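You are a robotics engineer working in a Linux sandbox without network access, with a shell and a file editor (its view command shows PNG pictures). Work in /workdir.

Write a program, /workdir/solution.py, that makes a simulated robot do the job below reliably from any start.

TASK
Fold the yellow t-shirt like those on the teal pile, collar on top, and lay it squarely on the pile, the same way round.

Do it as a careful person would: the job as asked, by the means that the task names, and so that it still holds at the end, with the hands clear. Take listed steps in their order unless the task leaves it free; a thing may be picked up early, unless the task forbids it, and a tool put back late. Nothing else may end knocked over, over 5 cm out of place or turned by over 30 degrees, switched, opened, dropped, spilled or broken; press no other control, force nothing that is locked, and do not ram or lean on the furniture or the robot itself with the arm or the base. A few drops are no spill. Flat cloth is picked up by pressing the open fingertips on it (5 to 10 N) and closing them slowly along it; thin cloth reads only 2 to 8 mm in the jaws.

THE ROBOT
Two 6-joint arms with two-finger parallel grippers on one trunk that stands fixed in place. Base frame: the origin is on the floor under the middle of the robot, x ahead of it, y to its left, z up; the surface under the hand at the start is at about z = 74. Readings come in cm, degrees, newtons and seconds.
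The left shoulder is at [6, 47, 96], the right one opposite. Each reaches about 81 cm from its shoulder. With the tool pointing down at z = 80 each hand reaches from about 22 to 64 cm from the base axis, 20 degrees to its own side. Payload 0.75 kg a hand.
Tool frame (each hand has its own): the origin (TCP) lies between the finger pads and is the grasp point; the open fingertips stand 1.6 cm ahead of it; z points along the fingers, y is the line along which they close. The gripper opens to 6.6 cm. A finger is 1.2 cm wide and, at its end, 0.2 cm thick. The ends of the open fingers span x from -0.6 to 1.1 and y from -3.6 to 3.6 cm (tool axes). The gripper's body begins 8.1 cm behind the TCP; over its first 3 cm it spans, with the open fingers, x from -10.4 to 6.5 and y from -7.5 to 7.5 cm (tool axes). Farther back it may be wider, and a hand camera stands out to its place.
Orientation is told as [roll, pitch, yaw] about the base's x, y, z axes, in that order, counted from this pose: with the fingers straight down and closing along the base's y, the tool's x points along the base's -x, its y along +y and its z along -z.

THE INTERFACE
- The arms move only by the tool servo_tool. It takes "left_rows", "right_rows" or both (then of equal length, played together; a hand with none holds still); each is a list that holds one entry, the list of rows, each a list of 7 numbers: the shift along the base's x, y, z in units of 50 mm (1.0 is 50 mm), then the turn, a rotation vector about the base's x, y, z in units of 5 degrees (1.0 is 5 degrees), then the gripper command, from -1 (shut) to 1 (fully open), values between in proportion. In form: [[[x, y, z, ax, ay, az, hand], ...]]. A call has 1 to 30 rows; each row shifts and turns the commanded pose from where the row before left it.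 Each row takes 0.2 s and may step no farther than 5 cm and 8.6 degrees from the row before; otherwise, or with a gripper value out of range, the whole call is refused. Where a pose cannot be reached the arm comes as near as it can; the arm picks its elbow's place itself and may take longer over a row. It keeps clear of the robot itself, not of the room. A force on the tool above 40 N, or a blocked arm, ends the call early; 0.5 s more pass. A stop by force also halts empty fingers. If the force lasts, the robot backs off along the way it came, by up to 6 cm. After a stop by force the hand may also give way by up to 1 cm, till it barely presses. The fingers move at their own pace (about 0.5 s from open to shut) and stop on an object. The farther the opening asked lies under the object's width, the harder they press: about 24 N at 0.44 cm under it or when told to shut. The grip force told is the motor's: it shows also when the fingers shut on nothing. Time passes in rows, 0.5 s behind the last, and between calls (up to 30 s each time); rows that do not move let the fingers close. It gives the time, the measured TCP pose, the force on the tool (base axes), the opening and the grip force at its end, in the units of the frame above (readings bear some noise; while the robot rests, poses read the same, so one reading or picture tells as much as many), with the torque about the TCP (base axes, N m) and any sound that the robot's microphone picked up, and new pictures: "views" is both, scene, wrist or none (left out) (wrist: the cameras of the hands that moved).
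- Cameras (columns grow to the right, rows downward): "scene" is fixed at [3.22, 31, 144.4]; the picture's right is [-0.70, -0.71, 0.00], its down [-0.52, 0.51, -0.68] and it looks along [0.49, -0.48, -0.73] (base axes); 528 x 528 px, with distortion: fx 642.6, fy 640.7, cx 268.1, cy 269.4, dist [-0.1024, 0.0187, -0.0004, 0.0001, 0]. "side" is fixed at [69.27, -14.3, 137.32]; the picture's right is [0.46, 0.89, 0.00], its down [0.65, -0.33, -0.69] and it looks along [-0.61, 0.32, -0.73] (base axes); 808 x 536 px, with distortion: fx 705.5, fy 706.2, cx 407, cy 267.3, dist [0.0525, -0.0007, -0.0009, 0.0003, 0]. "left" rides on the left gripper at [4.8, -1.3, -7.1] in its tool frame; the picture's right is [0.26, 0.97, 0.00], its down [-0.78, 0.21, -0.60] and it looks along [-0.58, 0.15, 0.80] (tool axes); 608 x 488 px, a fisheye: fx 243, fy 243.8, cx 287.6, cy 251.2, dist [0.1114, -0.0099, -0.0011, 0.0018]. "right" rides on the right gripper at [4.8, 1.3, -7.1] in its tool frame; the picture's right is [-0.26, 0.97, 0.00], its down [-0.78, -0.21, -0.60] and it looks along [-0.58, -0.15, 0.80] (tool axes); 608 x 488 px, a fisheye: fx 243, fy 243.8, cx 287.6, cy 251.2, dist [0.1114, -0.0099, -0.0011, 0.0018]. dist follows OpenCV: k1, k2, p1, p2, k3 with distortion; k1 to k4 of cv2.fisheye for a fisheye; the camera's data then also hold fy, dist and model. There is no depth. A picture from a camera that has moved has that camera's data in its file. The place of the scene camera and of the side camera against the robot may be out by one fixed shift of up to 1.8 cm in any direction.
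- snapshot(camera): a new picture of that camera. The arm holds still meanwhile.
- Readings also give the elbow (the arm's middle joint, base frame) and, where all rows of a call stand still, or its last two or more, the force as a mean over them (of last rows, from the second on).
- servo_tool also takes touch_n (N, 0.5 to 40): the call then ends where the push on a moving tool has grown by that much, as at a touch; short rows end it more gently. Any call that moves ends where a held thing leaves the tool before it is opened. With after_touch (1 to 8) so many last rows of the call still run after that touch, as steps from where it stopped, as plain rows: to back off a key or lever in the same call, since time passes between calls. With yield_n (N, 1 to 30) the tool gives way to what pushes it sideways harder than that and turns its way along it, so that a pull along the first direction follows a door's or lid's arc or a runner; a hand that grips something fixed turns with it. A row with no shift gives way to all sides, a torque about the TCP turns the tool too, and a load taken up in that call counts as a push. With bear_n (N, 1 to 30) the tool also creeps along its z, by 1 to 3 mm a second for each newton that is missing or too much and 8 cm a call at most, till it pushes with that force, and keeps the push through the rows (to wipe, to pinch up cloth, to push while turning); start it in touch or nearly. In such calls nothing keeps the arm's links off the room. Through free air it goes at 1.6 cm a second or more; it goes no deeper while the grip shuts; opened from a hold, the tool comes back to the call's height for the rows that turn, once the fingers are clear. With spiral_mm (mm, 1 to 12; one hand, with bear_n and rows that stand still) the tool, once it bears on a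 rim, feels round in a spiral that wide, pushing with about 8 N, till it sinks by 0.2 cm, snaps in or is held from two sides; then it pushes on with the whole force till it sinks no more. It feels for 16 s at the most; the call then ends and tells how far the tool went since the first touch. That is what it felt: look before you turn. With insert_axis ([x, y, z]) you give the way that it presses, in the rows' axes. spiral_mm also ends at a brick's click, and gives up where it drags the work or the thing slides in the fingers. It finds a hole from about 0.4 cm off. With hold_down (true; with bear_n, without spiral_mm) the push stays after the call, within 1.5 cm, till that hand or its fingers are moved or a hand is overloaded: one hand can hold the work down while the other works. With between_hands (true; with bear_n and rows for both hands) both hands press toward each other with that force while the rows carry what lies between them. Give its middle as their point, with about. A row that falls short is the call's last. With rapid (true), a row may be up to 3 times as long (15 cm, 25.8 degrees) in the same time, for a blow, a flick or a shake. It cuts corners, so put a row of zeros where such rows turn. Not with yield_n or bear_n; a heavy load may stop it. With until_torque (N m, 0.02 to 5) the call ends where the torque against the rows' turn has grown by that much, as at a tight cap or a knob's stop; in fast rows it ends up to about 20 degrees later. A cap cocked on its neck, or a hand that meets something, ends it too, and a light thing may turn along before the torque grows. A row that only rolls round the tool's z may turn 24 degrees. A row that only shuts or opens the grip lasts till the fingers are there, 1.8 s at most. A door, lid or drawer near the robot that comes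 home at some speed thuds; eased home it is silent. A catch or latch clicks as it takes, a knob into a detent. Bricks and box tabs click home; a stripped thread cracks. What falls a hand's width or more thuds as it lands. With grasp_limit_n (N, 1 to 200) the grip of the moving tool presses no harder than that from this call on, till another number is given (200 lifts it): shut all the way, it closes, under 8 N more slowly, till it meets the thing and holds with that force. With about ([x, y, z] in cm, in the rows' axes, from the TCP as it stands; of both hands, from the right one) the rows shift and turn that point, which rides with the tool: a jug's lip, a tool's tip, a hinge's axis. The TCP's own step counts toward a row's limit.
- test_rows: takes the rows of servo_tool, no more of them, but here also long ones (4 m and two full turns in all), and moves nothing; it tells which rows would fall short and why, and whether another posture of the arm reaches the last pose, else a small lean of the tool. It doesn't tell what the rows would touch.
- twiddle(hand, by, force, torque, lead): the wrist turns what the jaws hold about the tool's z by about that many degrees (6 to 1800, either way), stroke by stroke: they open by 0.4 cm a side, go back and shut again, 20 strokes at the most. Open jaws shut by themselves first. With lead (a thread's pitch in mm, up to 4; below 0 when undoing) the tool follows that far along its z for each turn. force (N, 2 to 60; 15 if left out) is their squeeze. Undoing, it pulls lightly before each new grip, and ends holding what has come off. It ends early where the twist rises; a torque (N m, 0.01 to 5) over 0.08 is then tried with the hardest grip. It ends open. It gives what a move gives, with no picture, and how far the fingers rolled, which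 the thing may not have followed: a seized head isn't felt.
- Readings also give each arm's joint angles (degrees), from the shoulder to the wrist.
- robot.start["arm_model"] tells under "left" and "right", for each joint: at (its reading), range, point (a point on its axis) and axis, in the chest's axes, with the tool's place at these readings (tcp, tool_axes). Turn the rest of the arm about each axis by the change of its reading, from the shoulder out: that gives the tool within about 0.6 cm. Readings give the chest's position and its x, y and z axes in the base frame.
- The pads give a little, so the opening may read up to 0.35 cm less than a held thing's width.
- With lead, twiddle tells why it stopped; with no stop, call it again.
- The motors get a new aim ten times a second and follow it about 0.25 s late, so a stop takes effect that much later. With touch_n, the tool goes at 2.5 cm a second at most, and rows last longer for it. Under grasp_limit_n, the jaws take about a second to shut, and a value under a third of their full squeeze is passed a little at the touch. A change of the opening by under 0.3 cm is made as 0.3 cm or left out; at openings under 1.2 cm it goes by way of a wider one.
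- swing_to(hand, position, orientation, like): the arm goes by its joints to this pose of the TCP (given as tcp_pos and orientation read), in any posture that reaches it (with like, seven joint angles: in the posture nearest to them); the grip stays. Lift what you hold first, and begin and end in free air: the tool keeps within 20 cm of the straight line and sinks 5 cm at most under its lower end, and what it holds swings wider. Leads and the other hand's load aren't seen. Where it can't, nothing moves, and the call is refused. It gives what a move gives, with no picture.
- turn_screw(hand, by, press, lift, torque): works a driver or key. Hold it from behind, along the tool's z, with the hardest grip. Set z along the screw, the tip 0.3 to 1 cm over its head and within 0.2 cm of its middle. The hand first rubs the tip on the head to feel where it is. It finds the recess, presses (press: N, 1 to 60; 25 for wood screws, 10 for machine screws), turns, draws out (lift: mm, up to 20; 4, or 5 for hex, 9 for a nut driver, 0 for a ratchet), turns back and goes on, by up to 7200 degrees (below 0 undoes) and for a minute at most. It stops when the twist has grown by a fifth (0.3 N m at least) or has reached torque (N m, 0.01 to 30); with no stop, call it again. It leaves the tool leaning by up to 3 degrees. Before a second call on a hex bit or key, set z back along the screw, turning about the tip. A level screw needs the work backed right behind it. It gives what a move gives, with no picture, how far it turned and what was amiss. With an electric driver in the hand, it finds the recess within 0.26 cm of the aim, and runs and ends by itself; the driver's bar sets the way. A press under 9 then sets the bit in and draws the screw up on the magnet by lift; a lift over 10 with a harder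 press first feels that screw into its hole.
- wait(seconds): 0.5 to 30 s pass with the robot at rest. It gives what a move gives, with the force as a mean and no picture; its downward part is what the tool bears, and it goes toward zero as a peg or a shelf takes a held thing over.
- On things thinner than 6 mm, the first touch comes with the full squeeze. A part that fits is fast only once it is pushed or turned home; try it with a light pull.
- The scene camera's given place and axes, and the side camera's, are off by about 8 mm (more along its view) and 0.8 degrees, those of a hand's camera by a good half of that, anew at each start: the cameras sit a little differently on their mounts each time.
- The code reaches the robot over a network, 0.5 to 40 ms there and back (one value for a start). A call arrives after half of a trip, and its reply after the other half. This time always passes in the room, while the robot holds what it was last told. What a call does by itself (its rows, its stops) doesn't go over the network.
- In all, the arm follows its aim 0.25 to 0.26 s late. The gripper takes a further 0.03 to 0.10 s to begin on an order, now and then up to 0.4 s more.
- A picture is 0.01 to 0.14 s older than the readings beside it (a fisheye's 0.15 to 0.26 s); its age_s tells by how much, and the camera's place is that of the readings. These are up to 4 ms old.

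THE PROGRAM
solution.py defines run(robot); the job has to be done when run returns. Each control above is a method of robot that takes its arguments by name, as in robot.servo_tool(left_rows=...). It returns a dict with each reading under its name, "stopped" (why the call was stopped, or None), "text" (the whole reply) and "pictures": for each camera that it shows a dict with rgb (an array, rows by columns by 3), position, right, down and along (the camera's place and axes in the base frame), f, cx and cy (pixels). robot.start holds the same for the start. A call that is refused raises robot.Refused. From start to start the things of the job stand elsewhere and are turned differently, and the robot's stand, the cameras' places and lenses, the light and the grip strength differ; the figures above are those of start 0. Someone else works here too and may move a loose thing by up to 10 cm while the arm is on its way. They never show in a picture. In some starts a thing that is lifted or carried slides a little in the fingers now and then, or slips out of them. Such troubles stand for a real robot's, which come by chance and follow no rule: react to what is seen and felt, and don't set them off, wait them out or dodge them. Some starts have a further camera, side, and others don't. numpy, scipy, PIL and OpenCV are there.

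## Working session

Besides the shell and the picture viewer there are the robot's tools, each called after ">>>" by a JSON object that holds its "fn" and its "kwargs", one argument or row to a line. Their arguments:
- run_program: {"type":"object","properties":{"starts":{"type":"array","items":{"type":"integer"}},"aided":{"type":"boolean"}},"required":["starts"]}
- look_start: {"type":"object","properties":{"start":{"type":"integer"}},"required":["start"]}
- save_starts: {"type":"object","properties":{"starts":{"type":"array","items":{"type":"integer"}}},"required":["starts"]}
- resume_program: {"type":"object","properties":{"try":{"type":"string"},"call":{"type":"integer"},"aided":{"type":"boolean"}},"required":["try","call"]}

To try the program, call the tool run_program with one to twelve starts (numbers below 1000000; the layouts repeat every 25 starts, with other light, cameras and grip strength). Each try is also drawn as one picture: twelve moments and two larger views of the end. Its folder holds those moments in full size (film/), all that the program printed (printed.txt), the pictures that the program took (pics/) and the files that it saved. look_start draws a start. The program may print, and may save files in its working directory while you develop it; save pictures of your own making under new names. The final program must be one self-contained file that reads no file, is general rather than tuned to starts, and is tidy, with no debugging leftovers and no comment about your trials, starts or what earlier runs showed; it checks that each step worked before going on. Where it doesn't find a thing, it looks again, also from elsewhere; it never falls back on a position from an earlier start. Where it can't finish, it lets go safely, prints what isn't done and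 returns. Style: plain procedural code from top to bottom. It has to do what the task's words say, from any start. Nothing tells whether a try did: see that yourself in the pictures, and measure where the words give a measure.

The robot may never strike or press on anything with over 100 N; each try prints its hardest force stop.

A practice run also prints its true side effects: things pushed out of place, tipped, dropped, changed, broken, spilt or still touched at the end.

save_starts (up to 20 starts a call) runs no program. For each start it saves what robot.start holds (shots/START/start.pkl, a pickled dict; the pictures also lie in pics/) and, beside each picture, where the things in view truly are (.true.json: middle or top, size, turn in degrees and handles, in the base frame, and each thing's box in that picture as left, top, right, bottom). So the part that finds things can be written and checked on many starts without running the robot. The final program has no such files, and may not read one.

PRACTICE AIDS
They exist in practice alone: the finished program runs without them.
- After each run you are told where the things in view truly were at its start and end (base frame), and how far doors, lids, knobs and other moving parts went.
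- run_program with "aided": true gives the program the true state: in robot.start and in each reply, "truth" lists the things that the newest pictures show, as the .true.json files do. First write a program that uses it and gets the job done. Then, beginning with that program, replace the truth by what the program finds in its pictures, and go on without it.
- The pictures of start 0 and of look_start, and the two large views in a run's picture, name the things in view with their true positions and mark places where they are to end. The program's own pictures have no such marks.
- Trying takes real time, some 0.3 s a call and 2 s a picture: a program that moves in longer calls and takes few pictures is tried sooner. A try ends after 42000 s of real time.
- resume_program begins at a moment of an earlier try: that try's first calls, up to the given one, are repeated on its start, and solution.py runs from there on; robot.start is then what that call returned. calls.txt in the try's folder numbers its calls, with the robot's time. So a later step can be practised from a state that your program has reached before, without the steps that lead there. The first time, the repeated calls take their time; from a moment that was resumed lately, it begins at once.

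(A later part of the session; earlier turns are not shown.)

View /tmp/rep.png

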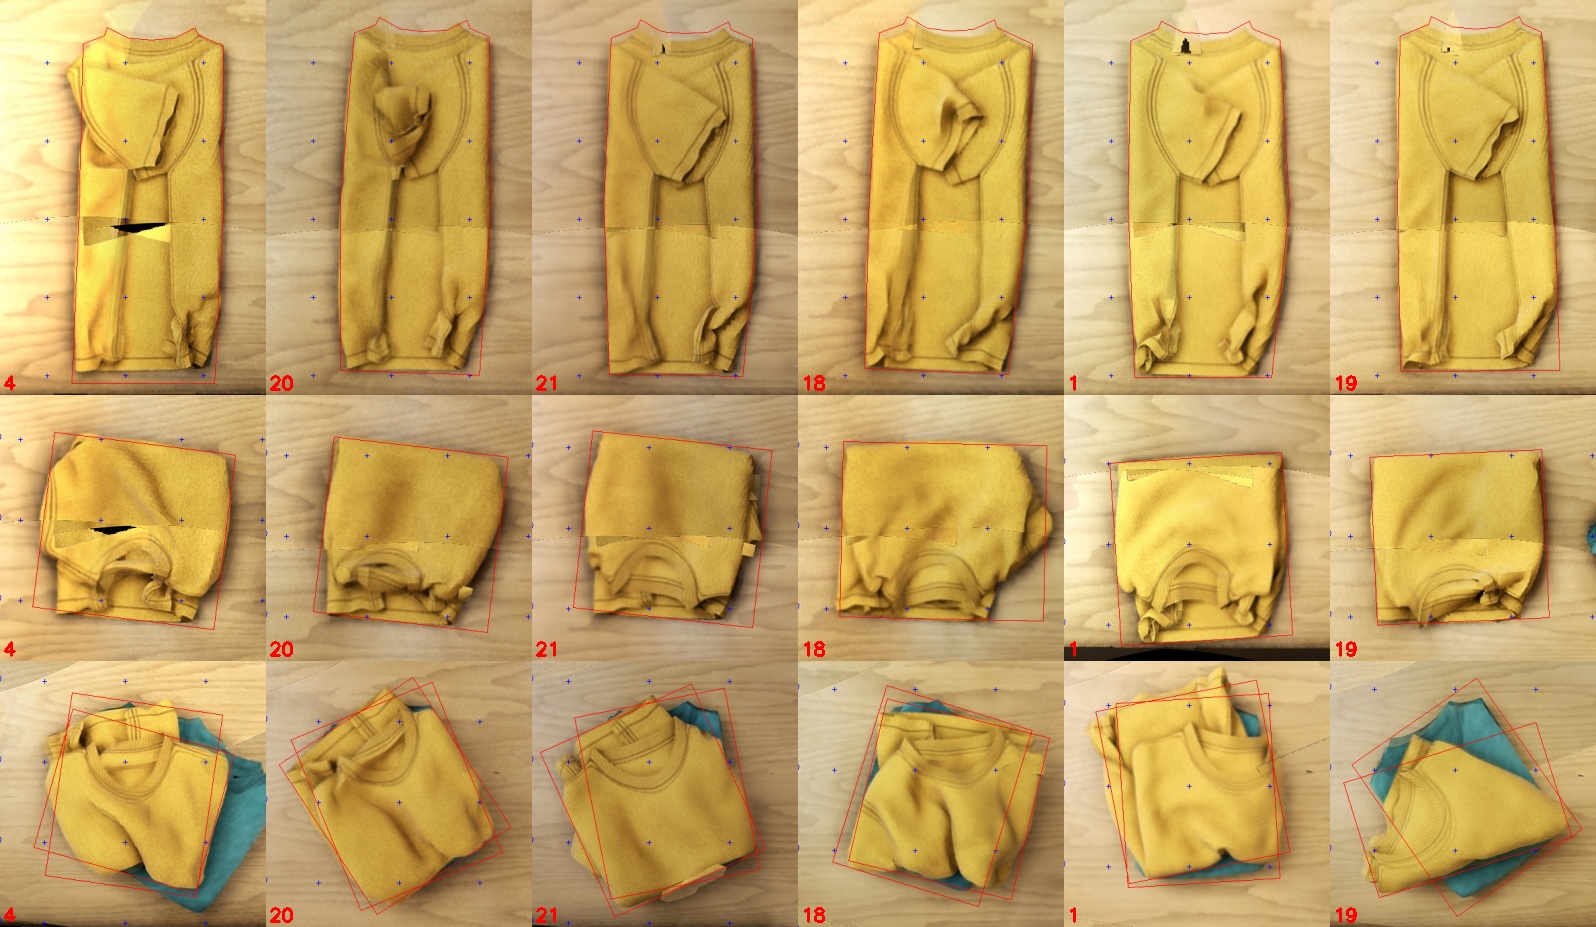

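```bash
cd /workdir && ls -la . src dev runs | head -150
```

```text
.:
total 92
drwxr-xr-x  8 agent agent  4096 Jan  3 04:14 .
drwxr-xr-x 22 root  root   4096 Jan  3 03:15 ..
drwxr-xr-x  3 agent agent  4096 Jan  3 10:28 dev
drwxr-xr-x  2 agent agent  4096 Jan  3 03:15 pics
drwxr-xr-x 90 agent agent  4096 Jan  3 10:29 runs
drwxr-xr-x 27 agent agent  4096 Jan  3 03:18 shots
-rw-r--r--  1 agent agent 52536 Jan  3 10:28 solution.py
drwxr-xr-x  2 agent agent  4096 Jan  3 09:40 src
drwxr-xr-x  3 agent agent  4096 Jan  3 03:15 start0

dev:
total 17060
drwxr-xr-x 3 agent agent    4096 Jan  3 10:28 .
drwxr-xr-x 8 agent agent    4096 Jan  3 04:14 ..
-rw-r--r-- 1 agent agent 4021585 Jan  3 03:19 all_right.png
-rw-r--r-- 1 agent agent 5329247 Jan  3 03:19 all_scene.png
-rw-r--r-- 1 agent agent 3737586 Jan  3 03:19 all_side.png
-rwxr-xr-x 1 agent agent     259 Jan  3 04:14 build.sh
-rw-r--r-- 1 agent agent   41569 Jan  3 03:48 camerr.pkl
-rw-r--r-- 1 agent agent    5402 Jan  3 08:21 common.py
-rw-r--r-- 1 agent agent    4003 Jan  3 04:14 e1.py
-rw-r--r-- 1 agent agent    8752 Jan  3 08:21 e10.py
-rw-r--r-- 1 agent agent    1041 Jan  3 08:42 e11.py
-rw-r--r-- 1 agent agent    1095 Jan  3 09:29 e12.py
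-rw-r--r-- 1 agent agent     517 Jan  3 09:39 e13.py
-rw-r--r-- 1 agent agent    1264 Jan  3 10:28 e14.py
-rw-r--r-- 1 agent agent    1082 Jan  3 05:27 e2.py
-rw-r--r-- 1 agent agent    4619 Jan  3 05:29 e3.py
-rw-r--r-- 1 agent agent    4736 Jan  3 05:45 e4.py
-rw-r--r-- 1 agent agent    3091 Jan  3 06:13 e5.py
-rw-r--r-- 1 agent agent    3093 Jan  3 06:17 e6.py
-rw-r--r-- 1 agent agent    4176 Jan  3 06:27 e7.py
-rw-r--r-- 1 agent agent    4489 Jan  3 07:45 e8.py
-rw-r--r-- 1 agent agent    7969 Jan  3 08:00 e9.py
-rw-r--r-- 1 agent agent    2344 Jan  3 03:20 geo.py
-rw-r--r-- 1 agent agent    7659 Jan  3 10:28 hooks.py
-rw-r--r-- 1 agent agent    1228 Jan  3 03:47 kin.py
-rw-r--r-- 1 agent agent    2922 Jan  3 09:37 layouts.pkl
-rw-r--r-- 1 agent agent    2867 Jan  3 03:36 lib0.py
-rw-r--r-- 1 agent agent     712 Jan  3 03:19 mont.py
-rw-r--r-- 1 agent agent     616 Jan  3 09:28 piles.pkl
-rwxr-xr-x 1 agent agent    1137 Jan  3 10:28 rep.sh
drwxr-xr-x 2 agent agent    4096 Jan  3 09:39 src_021
-rw-r--r-- 1 agent agent    1801 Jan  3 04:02 t1.py
-rw-r--r-- 1 agent agent     838 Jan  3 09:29 t10.py
-rw-r--r-- 1 agent agent     479 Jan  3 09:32 t11.py
-rw-r--r-- 1 agent agent    1779 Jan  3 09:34 t12.py
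-rw-r--r-- 1 agent agent     927 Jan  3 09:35 t13.py
-rw-r--r-- 1 agent agent    1027 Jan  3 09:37 t14.py
-rw-r--r-- 1 agent agent    1326 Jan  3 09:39 t15.py
-rw-r--r-- 1 agent agent    2895 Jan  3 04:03 t2.py
-rw-r--r-- 1 agent agent    1053 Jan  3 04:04 t3.py
-rw-r--r-- 1 agent agent    1871 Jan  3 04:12 t4.py
-rw-r--r-- 1 agent agent     740 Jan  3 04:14 t5.py
-rw-r--r-- 1 agent agent     935 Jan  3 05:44 t6.py
-rw-r--r-- 1 agent agent    1145 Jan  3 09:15 t7.py
-rw-r--r-- 1 agent agent    1161 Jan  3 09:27 t8.py
-rw-r--r-- 1 agent agent    2039 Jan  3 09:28 t9.py
-rw-r--r-- 1 agent agent    1651 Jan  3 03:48 vis0.py
-rw-r--r-- 1 agent agent 4113627 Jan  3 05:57 z.png

runs:
total 360
drwxr-xr-x 90 agent agent 4096 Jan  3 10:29 .
drwxr-xr-x  8 agent agent 4096 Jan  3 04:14 ..
drwxr-xr-x  4 agent agent 4096 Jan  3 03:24 003_start0
drwxr-xr-x  4 agent agent 4096 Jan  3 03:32 004_start20
drwxr-xr-x  4 agent agent 4096 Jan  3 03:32 004_start4
drwxr-xr-x  4 agent agent 4096 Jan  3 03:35 005_start4
drwxr-xr-x  4 agent agent 4096 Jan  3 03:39 006_start13
drwxr-xr-x  4 agent agent 4096 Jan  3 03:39 006_start19
drwxr-xr-x  4 agent agent 4096 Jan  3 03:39 006_start24
drwxr-xr-x  4 agent agent 4096 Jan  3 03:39 006_start4
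drwxr-xr-x  4 agent agent 4096 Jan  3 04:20 007_start20
drwxr-xr-x  4 agent agent 4096 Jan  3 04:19 007_start21
drwxr-xr-x  4 agent agent 4096 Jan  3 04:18 007_start4
drwxr-xr-x  4 agent agent 4096 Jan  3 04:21 007_start9
drwxr-xr-x  4 agent agent 4096 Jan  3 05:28 008_start0
drwxr-xr-x  4 agent agent 4096 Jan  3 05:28 008_start1
drwxr-xr-x  4 agent agent 4096 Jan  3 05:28 008_start2
drwxr-xr-x  4 agent agent 4096 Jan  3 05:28 008_start3
drwxr-xr-x  4 agent agent 4096 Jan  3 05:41 009_start1
drwxr-xr-x  4 agent agent 4096 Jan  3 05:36 009_start15
drwxr-xr-x  4 agent agent 4096 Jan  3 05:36 009_start20
drwxr-xr-x  4 agent agent 4096 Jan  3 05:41 009_start21
drwxr-xr-x  4 agent agent 4096 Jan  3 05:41 009_start4
drwxr-xr-x  4 agent agent 4096 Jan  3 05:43 009_start9
drwxr-xr-x  4 agent agent 4096 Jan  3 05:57 010_start1
drwxr-xr-x  4 agent agent 4096 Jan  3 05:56 010_start15
drwxr-xr-x  4 agent agent 4096 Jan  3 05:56 010_start20
drwxr-xr-x  4 agent agent 4096 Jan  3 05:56 010_start21
drwxr-xr-x  4 agent agent 4096 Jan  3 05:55 010_start4
drwxr-xr-x  4 agent agent 4096 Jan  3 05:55 010_start9
drwxr-xr-x  4 agent agent 4096 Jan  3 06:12 011_start20
drwxr-xr-x  4 agent agent 4096 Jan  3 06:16 012_start20
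drwxr-xr-x  4 agent agent 4096 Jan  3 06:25 013_start20
drwxr-xr-x  4 agent agent 4096 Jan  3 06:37 014_start20
drwxr-xr-x  4 agent agent 4096 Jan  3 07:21 015_start20
drwxr-xr-x  4 agent agent 4096 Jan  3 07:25 016_start20
drwxr-xr-x  4 agent agent 4096 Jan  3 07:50 017_start20
drwxr-xr-x  4 agent agent 4096 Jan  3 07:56 018_start20
drwxr-xr-x  4 agent agent 4096 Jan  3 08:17 019_start0
drwxr-xr-x  4 agent agent 4096 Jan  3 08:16 019_start1
drwxr-xr-x  4 agent agent 4096 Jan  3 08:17 019_start15
drwxr-xr-x  4 agent agent 4096 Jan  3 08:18 019_start20
drwxr-xr-x  4 agent agent 4096 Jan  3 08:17 019_start21
drwxr-xr-x  4 agent agent 4096 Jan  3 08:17 019_start24
drwxr-xr-x  4 agent agent 4096 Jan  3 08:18 019_start4
drwxr-xr-x  4 agent agent 4096 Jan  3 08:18 019_start9
drwxr-xr-x  4 agent agent 4096 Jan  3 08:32 020_start0
drwxr-xr-x  4 agent agent 4096 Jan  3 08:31 020_start1
drwxr-xr-x  4 agent agent 4096 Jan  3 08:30 020_start20
drwxr-xr-x  4 agent agent 4096 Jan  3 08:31 020_start21
drwxr-xr-x  4 agent agent 4096 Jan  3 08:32 020_start24
drwxr-xr-x  4 agent agent 4096 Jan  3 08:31 020_start4
drwxr-xr-x  4 agent agent 4096 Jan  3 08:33 020_start8
drwxr-xr-x  4 agent agent 4096 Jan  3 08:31 020_start9
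drwxr-xr-x  4 agent agent 4096 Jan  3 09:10 021_start1
drwxr-xr-x  4 agent agent 4096 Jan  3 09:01 021_start15
drwxr-xr-x  4 agent agent 4096 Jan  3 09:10 021_start17
drwxr-xr-x  4 agent agent 4096 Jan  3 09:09 021_start20
drwxr-xr-x  4 agent agent 4096 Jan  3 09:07 021_start21
drwxr-xr-x  4 agent agent 4096 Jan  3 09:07 021_start24
drwxr-xr-x  4 agent agent 4096 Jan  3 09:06 021_start4
drwxr-xr-x  4 agent agent 4096 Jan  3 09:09 021_start9
drwxr-xr-x  4 agent agent 4096 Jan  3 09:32 022_start1
drwxr-xr-x  4 agent agent 4096 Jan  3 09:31 022_start10
drwxr-xr-x  4 agent agent 4096 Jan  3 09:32 022_start11
drwxr-xr-x  4 agent agent 4096 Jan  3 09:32 022_start13
drwxr-xr-x  4 agent agent 4096 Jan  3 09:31 022_start14
drwxr-xr-x  4 agent agent 4096 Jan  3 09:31 022_start15
drwxr-xr-x  4 agent agent 4096 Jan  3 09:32 022_start18
drwxr-xr-x  4 agent agent 4096 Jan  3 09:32 022_start19
drwxr-xr-x  4 agent agent 4096 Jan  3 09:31 022_start2
drwxr-xr-x  4 agent agent 4096 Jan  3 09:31 022_start24
drwxr-xr-x  4 agent agent 4096 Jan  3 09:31 022_start6
drwxr-xr-x  4 agent agent 4096 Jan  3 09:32 022_start9
drwxr-xr-x  4 agent agent 4096 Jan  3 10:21 023_start1
drwxr-xr-x  4 agent agent 4096 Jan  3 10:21 023_start15
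drwxr-xr-x  4 agent agent 4096 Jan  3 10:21 023_start18
drwxr-xr-x  4 agent agent 4096 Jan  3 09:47 023_start19
drwxr-xr-x  4 agent agent 4096 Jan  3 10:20 023_start20
drwxr-xr-x  4 agent agent 4096 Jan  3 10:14 023_start21
drwxr-xr-x  4 agent agent 4096 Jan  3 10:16 023_start3
drwxr-xr-x  4 agent agent 4096 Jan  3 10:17 023_start4
drwxr-xr-x  4 agent agent 4096 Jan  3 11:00 024_start1
drwxr-xr-x  4 agent agent 4096 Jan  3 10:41 024_start15
```

```bash
cd /workdir && cat src/a_arm.py src/b_see.py
```

```text
"""Fold the yellow t-shirt like those on the teal pile and lay it on the pile.

Lengths are in cm and angles in degrees. A hand's place is seven numbers: the fingertips' x, y, z,
the heading, the lean of the fingers towards it, their tilt along the closing line, and the opening.
"""
import re

import cv2
import numpy as np
from scipy.optimize import least_squares
from scipy.spatial.transform import Rotation

HANDS = ('left', 'right')
SIDE = {'left': 1, 'right': -1}
TABLE = 74.0
FULL_OPENING = 6.6
TIP = 1.6                      # fingertips ahead of the TCP
WRIST = 21.6                   # wrist centre behind the fingertips
WRIST_REACH = 58.0             # of the wrist centre from the shoulder
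ARM_LENGTH = 60.6
LOWEST_UPPER_ARM = 12.5
MOST_LEAN = 47
DOWN = np.diag([-1.0, 1.0, -1.0])
JOINTS = [0, 1, 3, 4, 5, 6]    # the readings that belong to a joint
DROOP = np.array([0.0, 0.45, 0.35, 0.0, 0.0, 0.0])       # a joint settles this far past its command
FRICTION = np.array([0.12, 1.0, 0.55, 0.2, 0.3, 0.0])    # and trails it by this much
# Spread of an arm's flaws: camera turn (3) and shift (3), joint offsets (6), sag of three joints.
FLAW_SPREAD = np.array([0.5] * 3 + [0.6] * 3 + [1.5] * 3 + [3.0] * 3 + [1.0] * 3)


# ---------------------------------------------------------------- the arms

def turn(vector):
    return Rotation.from_rotvec(vector, degrees=True).as_matrix()


def turn_between(old, new):
    return Rotation.from_matrix(new @ old.T).as_rotvec(degrees=True)


def direction(angle):
    return np.array([np.cos(np.radians(angle)), np.sin(np.radians(angle))])


def bearing(vector):
    return np.degrees(np.arctan2(vector[1], vector[0]))


def read_pose(reading, hand):
    axes = Rotation.from_euler('xyz', reading[hand + '_orientation'], degrees=True).as_matrix() @ DOWN
    return np.array(reading[hand + '_tcp_pos']), axes


def read_joints(reading, hand):
    return np.array(reading[hand + '_joint angles'])[JOINTS]


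def make_arm(start, hand):
    model = start['arm_model'][hand]
    chest = np.array(start['chest position'])
    axes = np.array(model['axis'])[JOINTS]
    tcp, tool = read_pose(start, hand)
    return {'at': np.array(model['at'])[JOINTS], 'range': np.array(model['range'])[JOINTS],
            'points': np.array(model['point'])[JOINTS] + chest,
            'axes': axes / np.linalg.norm(axes, axis=1)[:, None], 'tcp': tcp, 'tool': tool,
            'flaws': np.zeros(len(FLAW_SPREAD)), 'trail': np.zeros(6), 'yellow limits': [],
            'place': np.r_[tcp + TIP * tool[:, 2], 0, 0, 0, FULL_OPENING]}


def chain(arm, joints):
    """The TCP, the tool's axes, and for each joint its axis and the TCP's motion per radian."""
    rotation, shift, axes, points = np.eye(3), np.zeros(3), [], []
    for axis, point, step in zip(arm['axes'], arm['points'], turn(arm['axes'] * (joints - arm['at'])[:, None])):
        axes.append(rotation @ axis)
        points.append(rotation @ point + shift)
        shift = shift + rotation @ (point - step @ point)
        rotation = rotation @ step
    tcp = rotation @ arm['tcp'] + shift
    return tcp, rotation @ arm['tool'], np.array(axes), np.cross(axes, tcp - np.array(points))


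def joint_error(flaws, motion):
    """How far the joints truly stand from their readings."""
    error = flaws[6:12].copy()
    error[[1, 2, 4]] -= flaws[12:15] * motion[[1, 2, 4], 2] / [50, 30, 20]
    return error


def tool_axes(place):
    return Rotation.from_euler('ZYX', [place[3], -place[4], place[5]], degrees=True).as_matrix() @ DOWN


def within_reach(arm, tip, tool):
    """Whether the arm gets its fingertips there with the elbow bent and the shoulder short of its stop."""
    wrist = tip - WRIST * tool[:, 2] - arm['points'][1]
    span = np.linalg.norm(wrist)
    if span > WRIST_REACH:
        return False
    upper_arm = np.degrees(np.arcsin(wrist[2] / span) + np.arccos(span / ARM_LENGTH))
    return upper_arm + arm['flaws'][7] + 1.4 * arm['flaws'][12] > LOWEST_UPPER_ARM


def lean_to_reach(rig, hand, place):
    """The place, leaning along its heading as much as the arm needs to get there."""
    arm, place = rig[hand], np.array(place, float)
    away = np.sign(direction(place[3]) @ (place[:2] - arm['points'][1, :2]))
    while not within_reach(arm, place[:3], tool_axes(place)) and away * place[4] < MOST_LEAN:
        place[4] += 0.5 * away
    return place


def pose_at(arm, place):
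    """The TCP and the tool's axes at a place, leaning away from the shoulder if the arm needs it."""
    tool = tool_axes(place)
    step = turn(np.r_[0.5 * direction(bearing(place[:2] - arm['points'][1, :2]) - 90), 0])
    while not within_reach(arm, place[:3], tool) and tool[2, 2] < -0.6:
        tool = step @ tool
    return place[:3] - TIP * tool[:, 2], tool


def joints_for(arm, place, joints):
    """The joint readings, near the given ones, at which the hand truly is at this place."""
    goal, goal_tool = pose_at(arm, place)
    for _ in range(40):
        tcp, tool, axes, motion = chain(arm, joints)
        miss = np.r_[goal - tcp, 20 * np.radians(turn_between(tool, goal_tool))]
        if np.abs(miss).max() < 0.005:
            break
        slope = np.r_[motion.T, 20 * axes.T]
        step = np.degrees(np.linalg.solve(slope.T @ slope + 0.5 * np.eye(6), slope.T @ miss))
        joints = np.clip(joints + step * min(1, 10 / np.abs(step).max()), *(arm['range'] + [3, -3]).T)
    return joints - joint_error(arm['flaws'], motion)


def fingertips(rig, hand):
    """Where the fingertips truly are."""
    arm, joints = rig[hand], read_joints(rig['now'], hand)
    tcp, tool = chain(arm, joints + joint_error(arm['flaws'], chain(arm, joints)[3]))[:2]
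    return tcp + TIP * tool[:, 2]


def grip_command(opening):
    return float(np.clip(2 * opening / FULL_OPENING - 1, -1, 1))


def rows_along(rig, hand, places):
    """Rows that lead the hand from where it is through the places, allowing for droop and friction."""
    arm = rig[hand]
    joints = read_joints(rig['now'], hand)
    tcp, tool = chain(arm, joints - DROOP + FRICTION * arm['trail'])[:2]
    rows = []
    for place in places:
        ahead = joints_for(arm, place, joints)
        arm['trail'] = np.clip(arm['trail'] + (ahead - joints) / 0.3, -1, 1)
        next_tcp, next_tool = chain(arm, ahead - DROOP + FRICTION * arm['trail'])[:2]
        rows.append([*(next_tcp - tcp) / 5, *turn_between(tool, next_tool) / 5, grip_command(place[6])])
        joints, tcp, tool = ahead, next_tcp, next_tool
    return np.array(rows)


def play(rig, rows, **options):
    """Play each hand's rows in one call. Gives the number of rows that ran."""
    rig['now'] = rig['robot'].servo_tool(**{hand + '_rows': [r.tolist()] for hand, r in rows.items()}, **options)
    if 'the other arm' in rig['now']['text']:
        raise RuntimeError("the arms were in each other's way")
    short = re.search(r'out of reach[^\n]*?row (\d+)', rig['now']['text'])
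    return int(short.group(1)) if short else len(next(iter(rows.values())))


def move(rig, paths, pace=4.0):
    """Lead each hand through its list of places, by at most pace cm a row. Gives False if it was stopped."""
    paths = {hand: np.array([rig[hand]['place'], *path], float) for hand, path in paths.items()}
    legs = np.array([np.diff(path, axis=0) for path in paths.values()])
    sizes = np.maximum(np.linalg.norm(legs[..., :3], axis=2) / pace, np.linalg.norm(legs[..., 3:6], axis=2) / 7.5)
    counts = np.maximum(np.ceil(sizes.max(axis=0)), 1).astype(int)
    places = {hand: np.concatenate([np.linspace(a, b, n + 1)[1:] for a, b, n in zip(path, path[1:], counts)])
              for hand, path in paths.items()}
    done = 0
    while done < counts.sum():
        rows = {hand: rows_along(rig, hand, way[done:done + 30]) for hand, way in places.items()}
        sizes = [np.maximum(np.linalg.norm(r[:, :3], axis=1) / 0.98, np.linalg.norm(r[:, 3:6], axis=1) / 1.7)
                 for r in rows.values()]
        parts = np.clip(np.ceil(np.max(sizes, axis=0)), 1, 30).astype(int)
        ends = np.cumsum(parts)
        count = ends[ends <= 30][-1]
        rows = {hand: np.repeat(np.c_[r[:, :6] / parts[:, None], r[:, 6]], parts, axis=0)[:count]
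                for hand, r in rows.items()}
        done += 1 + np.searchsorted(ends, play(rig, rows))
        for hand, way in places.items():
            rig[hand]['place'] = way[done - 1]
        if rig['now']['stopped']:
            for hand in places:
                rig[hand]['place'][:3] = fingertips(rig, hand)
            return False
    return True


def changed(place, **changes):
    """A copy of a place with some of its numbers set anew."""
    place = np.array(place, float)
    for name, value in changes.items():
        place[('x', 'y', 'z', 'heading', 'lean', 'tilt', 'opening').index(name)] = value
    return place


# ---------------------------------------------------------------- the hand cameras

def colour_masks(rgb, limits):
    """Which pixels show yellow cloth, bare wood and teal cloth. The first pictures add to the limits for yellow."""
    image = cv2.GaussianBlur(rgb.astype(np.float32), (0, 0), 1.0) + 3
    red, green, blue = np.moveaxis(np.log(image), 2, 0)
    warm = (image.max(axis=2) > 70) & (red - green > -0.03) & (red - blue > 0.15)
    yellowness = np.clip((2 * green - red - blue) * 200 + 60, 0, 255).astype(np.uint8)
    if len(limits) < 5 and warm.any():
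        limits.append(cv2.threshold(yellowness[warm], 0, 255, cv2.THRESH_OTSU)[0])
    limit = np.median(limits or 255)
    teal = (image.max(axis=2) > 25) & (red - green < -0.2)
    return large_patches(warm & (yellowness > limit)), warm & (yellowness <= limit), large_patches(teal)


def large_patches(mask):
    mask = cv2.morphologyEx(mask.astype(np.uint8), cv2.MORPH_OPEN, np.ones((3, 3), np.uint8))
    _, labels, stats, _ = cv2.connectedComponentsWithStats(mask)
    return (stats[:, cv2.CC_STAT_AREA] > 300)[labels] & (mask > 0)


def border_pixels(inside, outside):
    """Pixels on the border of one mask, where it meets the other and nothing hides it."""
    hidden = cv2.morphologyEx((~inside & ~outside).astype(np.uint8), cv2.MORPH_OPEN, np.ones((3, 3), np.uint8))
    hidden[[0, -1]] = hidden[:, [0, -1]] = 1
    cross = cv2.getStructuringElement(cv2.MORPH_CROSS, (3, 3))
    border = cv2.morphologyEx(inside.astype(np.uint8), cv2.MORPH_GRADIENT, cross) > 0
    return np.argwhere(border & (cv2.dilate(hidden, np.ones((9, 9), np.uint8)) == 0))[:, ::-1].astype(float)


def pixel_rays(picture, pixels):
    """Unit rays, in the camera's own axes, through pixels of a fisheye picture."""
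    flat = (pixels - [picture['cx'], picture['cy']]) / [picture['f'], picture['fy']]
    radius = np.linalg.norm(flat, axis=1) + 1e-9
    angle = radius.copy()
    for _ in range(20):
        angle = radius / np.polyval([*picture['dist'][::-1], 1], angle ** 2)
    return np.c_[flat * (np.sin(angle) / radius)[:, None], np.cos(angle)]


def take_view(rig, hand):
    picture = rig['robot'].snapshot(camera=hand)['pictures'][hand]
    return make_view(rig, hand, picture, rig['now'])


def make_view(rig, hand, picture, reading):
    tcp, tool = read_pose(reading, hand)
    joints = read_joints(reading, hand)
    yellow, wood, teal = colour_masks(picture['rgb'], rig[hand]['yellow limits'])
    axes = np.array([picture['right'], picture['down'], picture['along']])
    view = {'hand': hand, 'picture': picture, 'joints': joints, 'motion': chain(rig[hand], joints)[3],
            'mount': (np.array(picture['position']) - tcp) @ tool, 'axes': axes @ tool,
            'yellow': yellow, 'wood': wood, 'teal': teal}
    for name, inside, outside in (('yellow', yellow, wood | teal), ('teal', teal, wood | yellow)):
        rays = pixel_rays(picture, border_pixels(inside, outside))
        view[name + ' rays'] = rays[rays @ axes[:, 2] < -0.4]
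    return view


def camera_pose(rig, view, flaws=None):
    """The true place and axes (as rows) of the camera that took a view."""
    arm = rig[view['hand']]
    flaws = arm['flaws'] if flaws is None else flaws
    tcp, tool = chain(arm, view['joints'] + joint_error(flaws, view['motion']))[:2]
    return tcp + tool @ (view['mount'] + flaws[3:6]), view['axes'] @ (tool @ turn(flaws[:3])).T


def on_level(camera, rays, height):
    """Where rays meet a level plane, and how many cm there a pixel's error makes."""
    origin, axes = camera
    rays = rays @ axes
    distance = (height - origin[2]) / rays[:, 2]
    return origin[:2] + rays[:, :2] * distance[:, None], distance / np.sqrt(np.abs(rays[:, 2])) / 243


def pixels_of(rig, view, points):
    origin, axes = camera_pose(rig, view)
    picture, local = view['picture'], (points - origin) @ axes.T
    radius = np.hypot(local[..., 0], local[..., 1]) + 1e-9
    angle = np.arctan2(radius, local[..., 2])
    scale = angle * np.polyval([*picture['dist'][::-1], 1], angle ** 2) / radius
    pixels = local[..., :2] * scale[..., None] * [picture['f'], picture['fy']] + [picture['cx'], picture['cy']]
    return pixels.astype(np.float32)


def share_of(rig, views, colour, points):
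    """For each point, the share of the views seeing it in which it has the colour (nan if none does)."""
    votes = np.zeros((2, *points.shape[:-1]))
    for view in views:
        pixels = pixels_of(rig, view, points)
        for vote, mask in zip(votes, (view[colour], view['yellow'] | view['wood'] | view['teal'])):
            vote += cv2.remap(mask.astype(np.uint8), pixels, None, cv2.INTER_NEAREST)
    return votes[0] / np.where(votes[1] > 0, votes[1], np.nan)


def patch_of(rig, views, colour, height):
    """The points, half a cm apart, of the largest patch of a colour on the table; None if there is none."""
    grid = np.stack(np.meshgrid(np.arange(12, 85, 0.5), np.arange(-75, 55, 0.5), [height], indexing='ij'), -1)[:, :, 0]
    mask = (np.nan_to_num(share_of(rig, views, colour, grid)) > 0.5).astype(np.uint8)
    count, labels, stats, _ = cv2.connectedComponentsWithStats(mask)
    if count < 2 or stats[1:, cv2.CC_STAT_AREA].max() < 600:
        return None
    return grid[labels == 1 + stats[1:, cv2.CC_STAT_AREA].argmax()][:, :2]


def to_table(frame, points):
    """Points given along and across a frame (x, y, angle), in the base frame."""
    points = np.asarray(points, float)
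    return frame[:2] + points[..., :1] * direction(frame[2]) + points[..., 1:2] * direction(frame[2] + 90)


def to_frame(frame, points):
    return (points - frame[:2]) @ np.array([direction(frame[2]), direction(frame[2] + 90)]).T


def beyond(polygon, points):
    """Distance of points from a clockwise polygon's edge, positive outside."""
    sides = np.roll(polygon, -1, axis=0) - polygon
    offsets = points[:, None] - polygon
    along = np.clip((offsets * sides).sum(axis=2) / ((sides ** 2).sum(axis=1) + 1e-9), 0, 1)
    offsets = offsets - along[..., None] * sides
    nearest = np.linalg.norm(offsets, axis=2).argmin(axis=1)
    offsets, sides = offsets[np.arange(len(points)), nearest], sides[nearest]
    return np.linalg.norm(offsets, axis=1) * np.sign(sides[:, 0] * offsets[:, 1] - sides[:, 1] * offsets[:, 0])


def robust_fit(misses, guess, spread):
    """The numbers near a guess that make the misses (in pixels) small, whatever a few stray ones say."""
    def cost(steps, scale):
        miss = misses(guess + steps * spread) / scale
        return np.r_[np.sign(miss) * np.sqrt(np.log1p(miss ** 2)) * scale / 1.5, steps]

    steps = np.zeros(len(guess))
    for scale in (15, 4, 1.5):
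        steps = least_squares(cost, steps, args=(scale,), max_nfev=12).x
    return guess + steps * spread


def some(rays, count):
    return rays[::max(1, len(rays) // count)]


def edge_points(rig, views, colour, height):
    """Points on the edges of the cloth of a colour, and how far out each may be."""
    found = [on_level(camera_pose(rig, view), some(view[colour + ' rays'], 200), height) for view in views]
    points, grain = (np.concatenate(part) for part in zip(*found))
    return points, grain + 0.1


def edge_near(rig, views, point, outward, height):
    """The point on the yellow cloth's edge that lies nearest to a given one along an outward direction."""
    steps = np.arange(-3, 3, 0.1)
    sideways = np.array([-outward[1], outward[0]]) * np.array([-0.3, 0, 0.3])[:, None, None]
    points = np.concatenate([point + steps[:, None] * outward + sideways, np.full((3, len(steps), 1), height)], axis=2)
    votes = np.nan_to_num(share_of(rig, views, 'yellow', points) - 0.5).sum(axis=0)
    return point + steps[np.argmax(np.cumsum(votes) - 0.02 * np.abs(steps))] * outward


# ---------------------------------------------------------------- the shirt

# Half the outline of a t-shirt, along it from the hem and across it from its middle.
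HEM, ARMPIT, CUFF_LOW, CUFF_HIGH, SHOULDER, COLLAR = range(6)
HALF_SHIRT = np.array([[0, 16.9], [26.9, 16.9], [25.2, 20.8], [34.7, 26.8], [40.4, 17.2], [45.0, 6.1],
                       [46.0, 5.7], [44.6, 3.0], [44.35, 0]])
WAIST = 22.0
CLOTH = TABLE + 0.2
FINGER_CORNERS = np.array([[0.85, -3.33], [0.85, 3.33]])     # in the tool's x and y


def shirt_outline(half):
    return np.r_[half, half[-2::-1] * [1, -1]]


def rough_shirt_frame(patch):
    """The hem's middle and the way to the collar, from the patch that the flat shirt covers."""
    outline = shirt_outline(HALF_SHIRT)
    moments = cv2.moments(outline.astype(np.float32))
    frames = [np.r_[patch.mean(axis=0) - moments['m10'] / moments['m00'] * direction(angle), angle]
              for angle in range(-180, 180, 5)]
    return min(frames, key=lambda frame: np.maximum(beyond(outline, to_frame(frame, patch[::7])), 0).sum())


def finger_rays(views):
    """Rays to the two corners of the open fingertips that are nearest to the camera of these views."""
    view = views[0]
    bright = cv2.GaussianBlur(np.max([each['picture']['rgb'].max(axis=2) for each in views], axis=0), (0, 0), 0.7)
    rays = pixel_rays(view['picture'], np.argwhere(bright < 0.55 * np.percentile(bright, 80))[:, ::-1].astype(float))
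    rays = rays[rays @ view['axes'][:, 2] > 0.5]
    x, y = on_level((view['mount'], view['axes']), rays, TIP)[0].T
    return rays[[np.argmax(np.where((side * y > 0) & (x < 4), x - 0.7 * np.abs(y), -np.inf)) for side in (-1, 1)]]


def calibrate(rig, views, frame):
    """Fit both arms' flaws and the flat shirt's frame and size to the views. Gives frame, half outline, miss."""
    rays = [some(view['yellow rays'], 60) for view in views]
    own = {hand: [view for view in views if view['hand'] == hand] for hand in HANDS}
    corners = {hand: finger_rays(own[hand]) for hand in HANDS}

    def misses(numbers):
        flaws = dict(zip(HANDS, numbers[5:].reshape(2, -1)))
        found = [on_level(camera_pose(rig, view, flaws[view['hand']]), r, CLOTH) for view, r in zip(views, rays)]
        points, grain = (np.concatenate(part) for part in zip(*found))
        result = [beyond(shirt_outline(HALF_SHIRT * numbers[3:5]), to_frame(numbers, points)) / grain]
        for hand, (view, *_) in own.items():
            camera = view['mount'] + flaws[hand][3:6], view['axes'] @ turn(flaws[hand][:3]).T
            result += [(on_level(camera, corners[hand], TIP)[0] - FINGER_CORNERS).ravel() / 0.08] * 8
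        return np.concatenate(result)

    guess = np.r_[frame, 1, 1, np.zeros(2 * len(FLAW_SPREAD))]
    numbers = robust_fit(misses, guess, np.r_[5, 5, 10, 0.01, 0.01, FLAW_SPREAD, FLAW_SPREAD])
    for hand, flaws in zip(HANDS, numbers[5:].reshape(2, -1)):
        rig[hand]['flaws'] = flaws
    return numbers[:3], HALF_SHIRT * numbers[3:5], np.percentile(np.abs(misses(numbers)), 75)


def look_from(rig, places):
    """Take each hand to its place and give what its camera sees there."""
    move(rig, {hand: [place, place] for hand, place in places.items()})
    return [take_view(rig, hand) for hand in places]


def mirrored(x, y, z, heading, lean):
    """A place for the left hand and its mirror image for the right."""
    return {hand: np.array([x, side * y, z, side * heading, lean, 0, FULL_OPENING]) for hand, side in SIDE.items()}


SURVEY = [(34, 17, 100, 10, 10), (47, 15, 91, 35, 0), (54, 12, 92, -35, 30), (31, 13, 88, -70, 20),
          (30, 17, 94, 20, -10), (44, 15, 98, -15, 15)]


def folded_outline(half, folds):
    """The shirt's outline with its sides folded in; folds gives a side's distance at hem, waist and shoulder."""
    halves = []
    for side in (1, -1):
        points = half
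        if side in folds:
            near, middle, far = folds[side]
            shoulder = np.interp(far, half[[COLLAR, SHOULDER], 1], half[[COLLAR, SHOULDER], 0])
            points = np.r_[[[0, near], [WAIST, middle], [shoulder, far]], half[COLLAR:]]
        halves.append(points * [1, side])
    return np.r_[halves[0], halves[1][-2::-1]]


def locate_shirt(rig, views, half, frame, folds):
    """Fit the frame and the fold lines of the shirt to the views. Gives frame, folds and the miss."""
    points, grain = edge_points(rig, views, 'yellow', CLOTH + 0.15 * len(folds))

    def unpack(numbers):
        return numbers[:3], dict(zip(folds, numbers[3:].reshape(-1, 3)))

    def misses(numbers):
        return beyond(folded_outline(half, unpack(numbers)[1]), to_frame(numbers, points)) / grain

    guess = np.r_[frame, np.ravel(list(folds.values()))]
    numbers = robust_fit(misses, guess, np.r_[5, 5, 10, np.full(3 * len(folds), 0.5)])
    return (*unpack(numbers), np.percentile(np.abs(misses(numbers)), 75))
```

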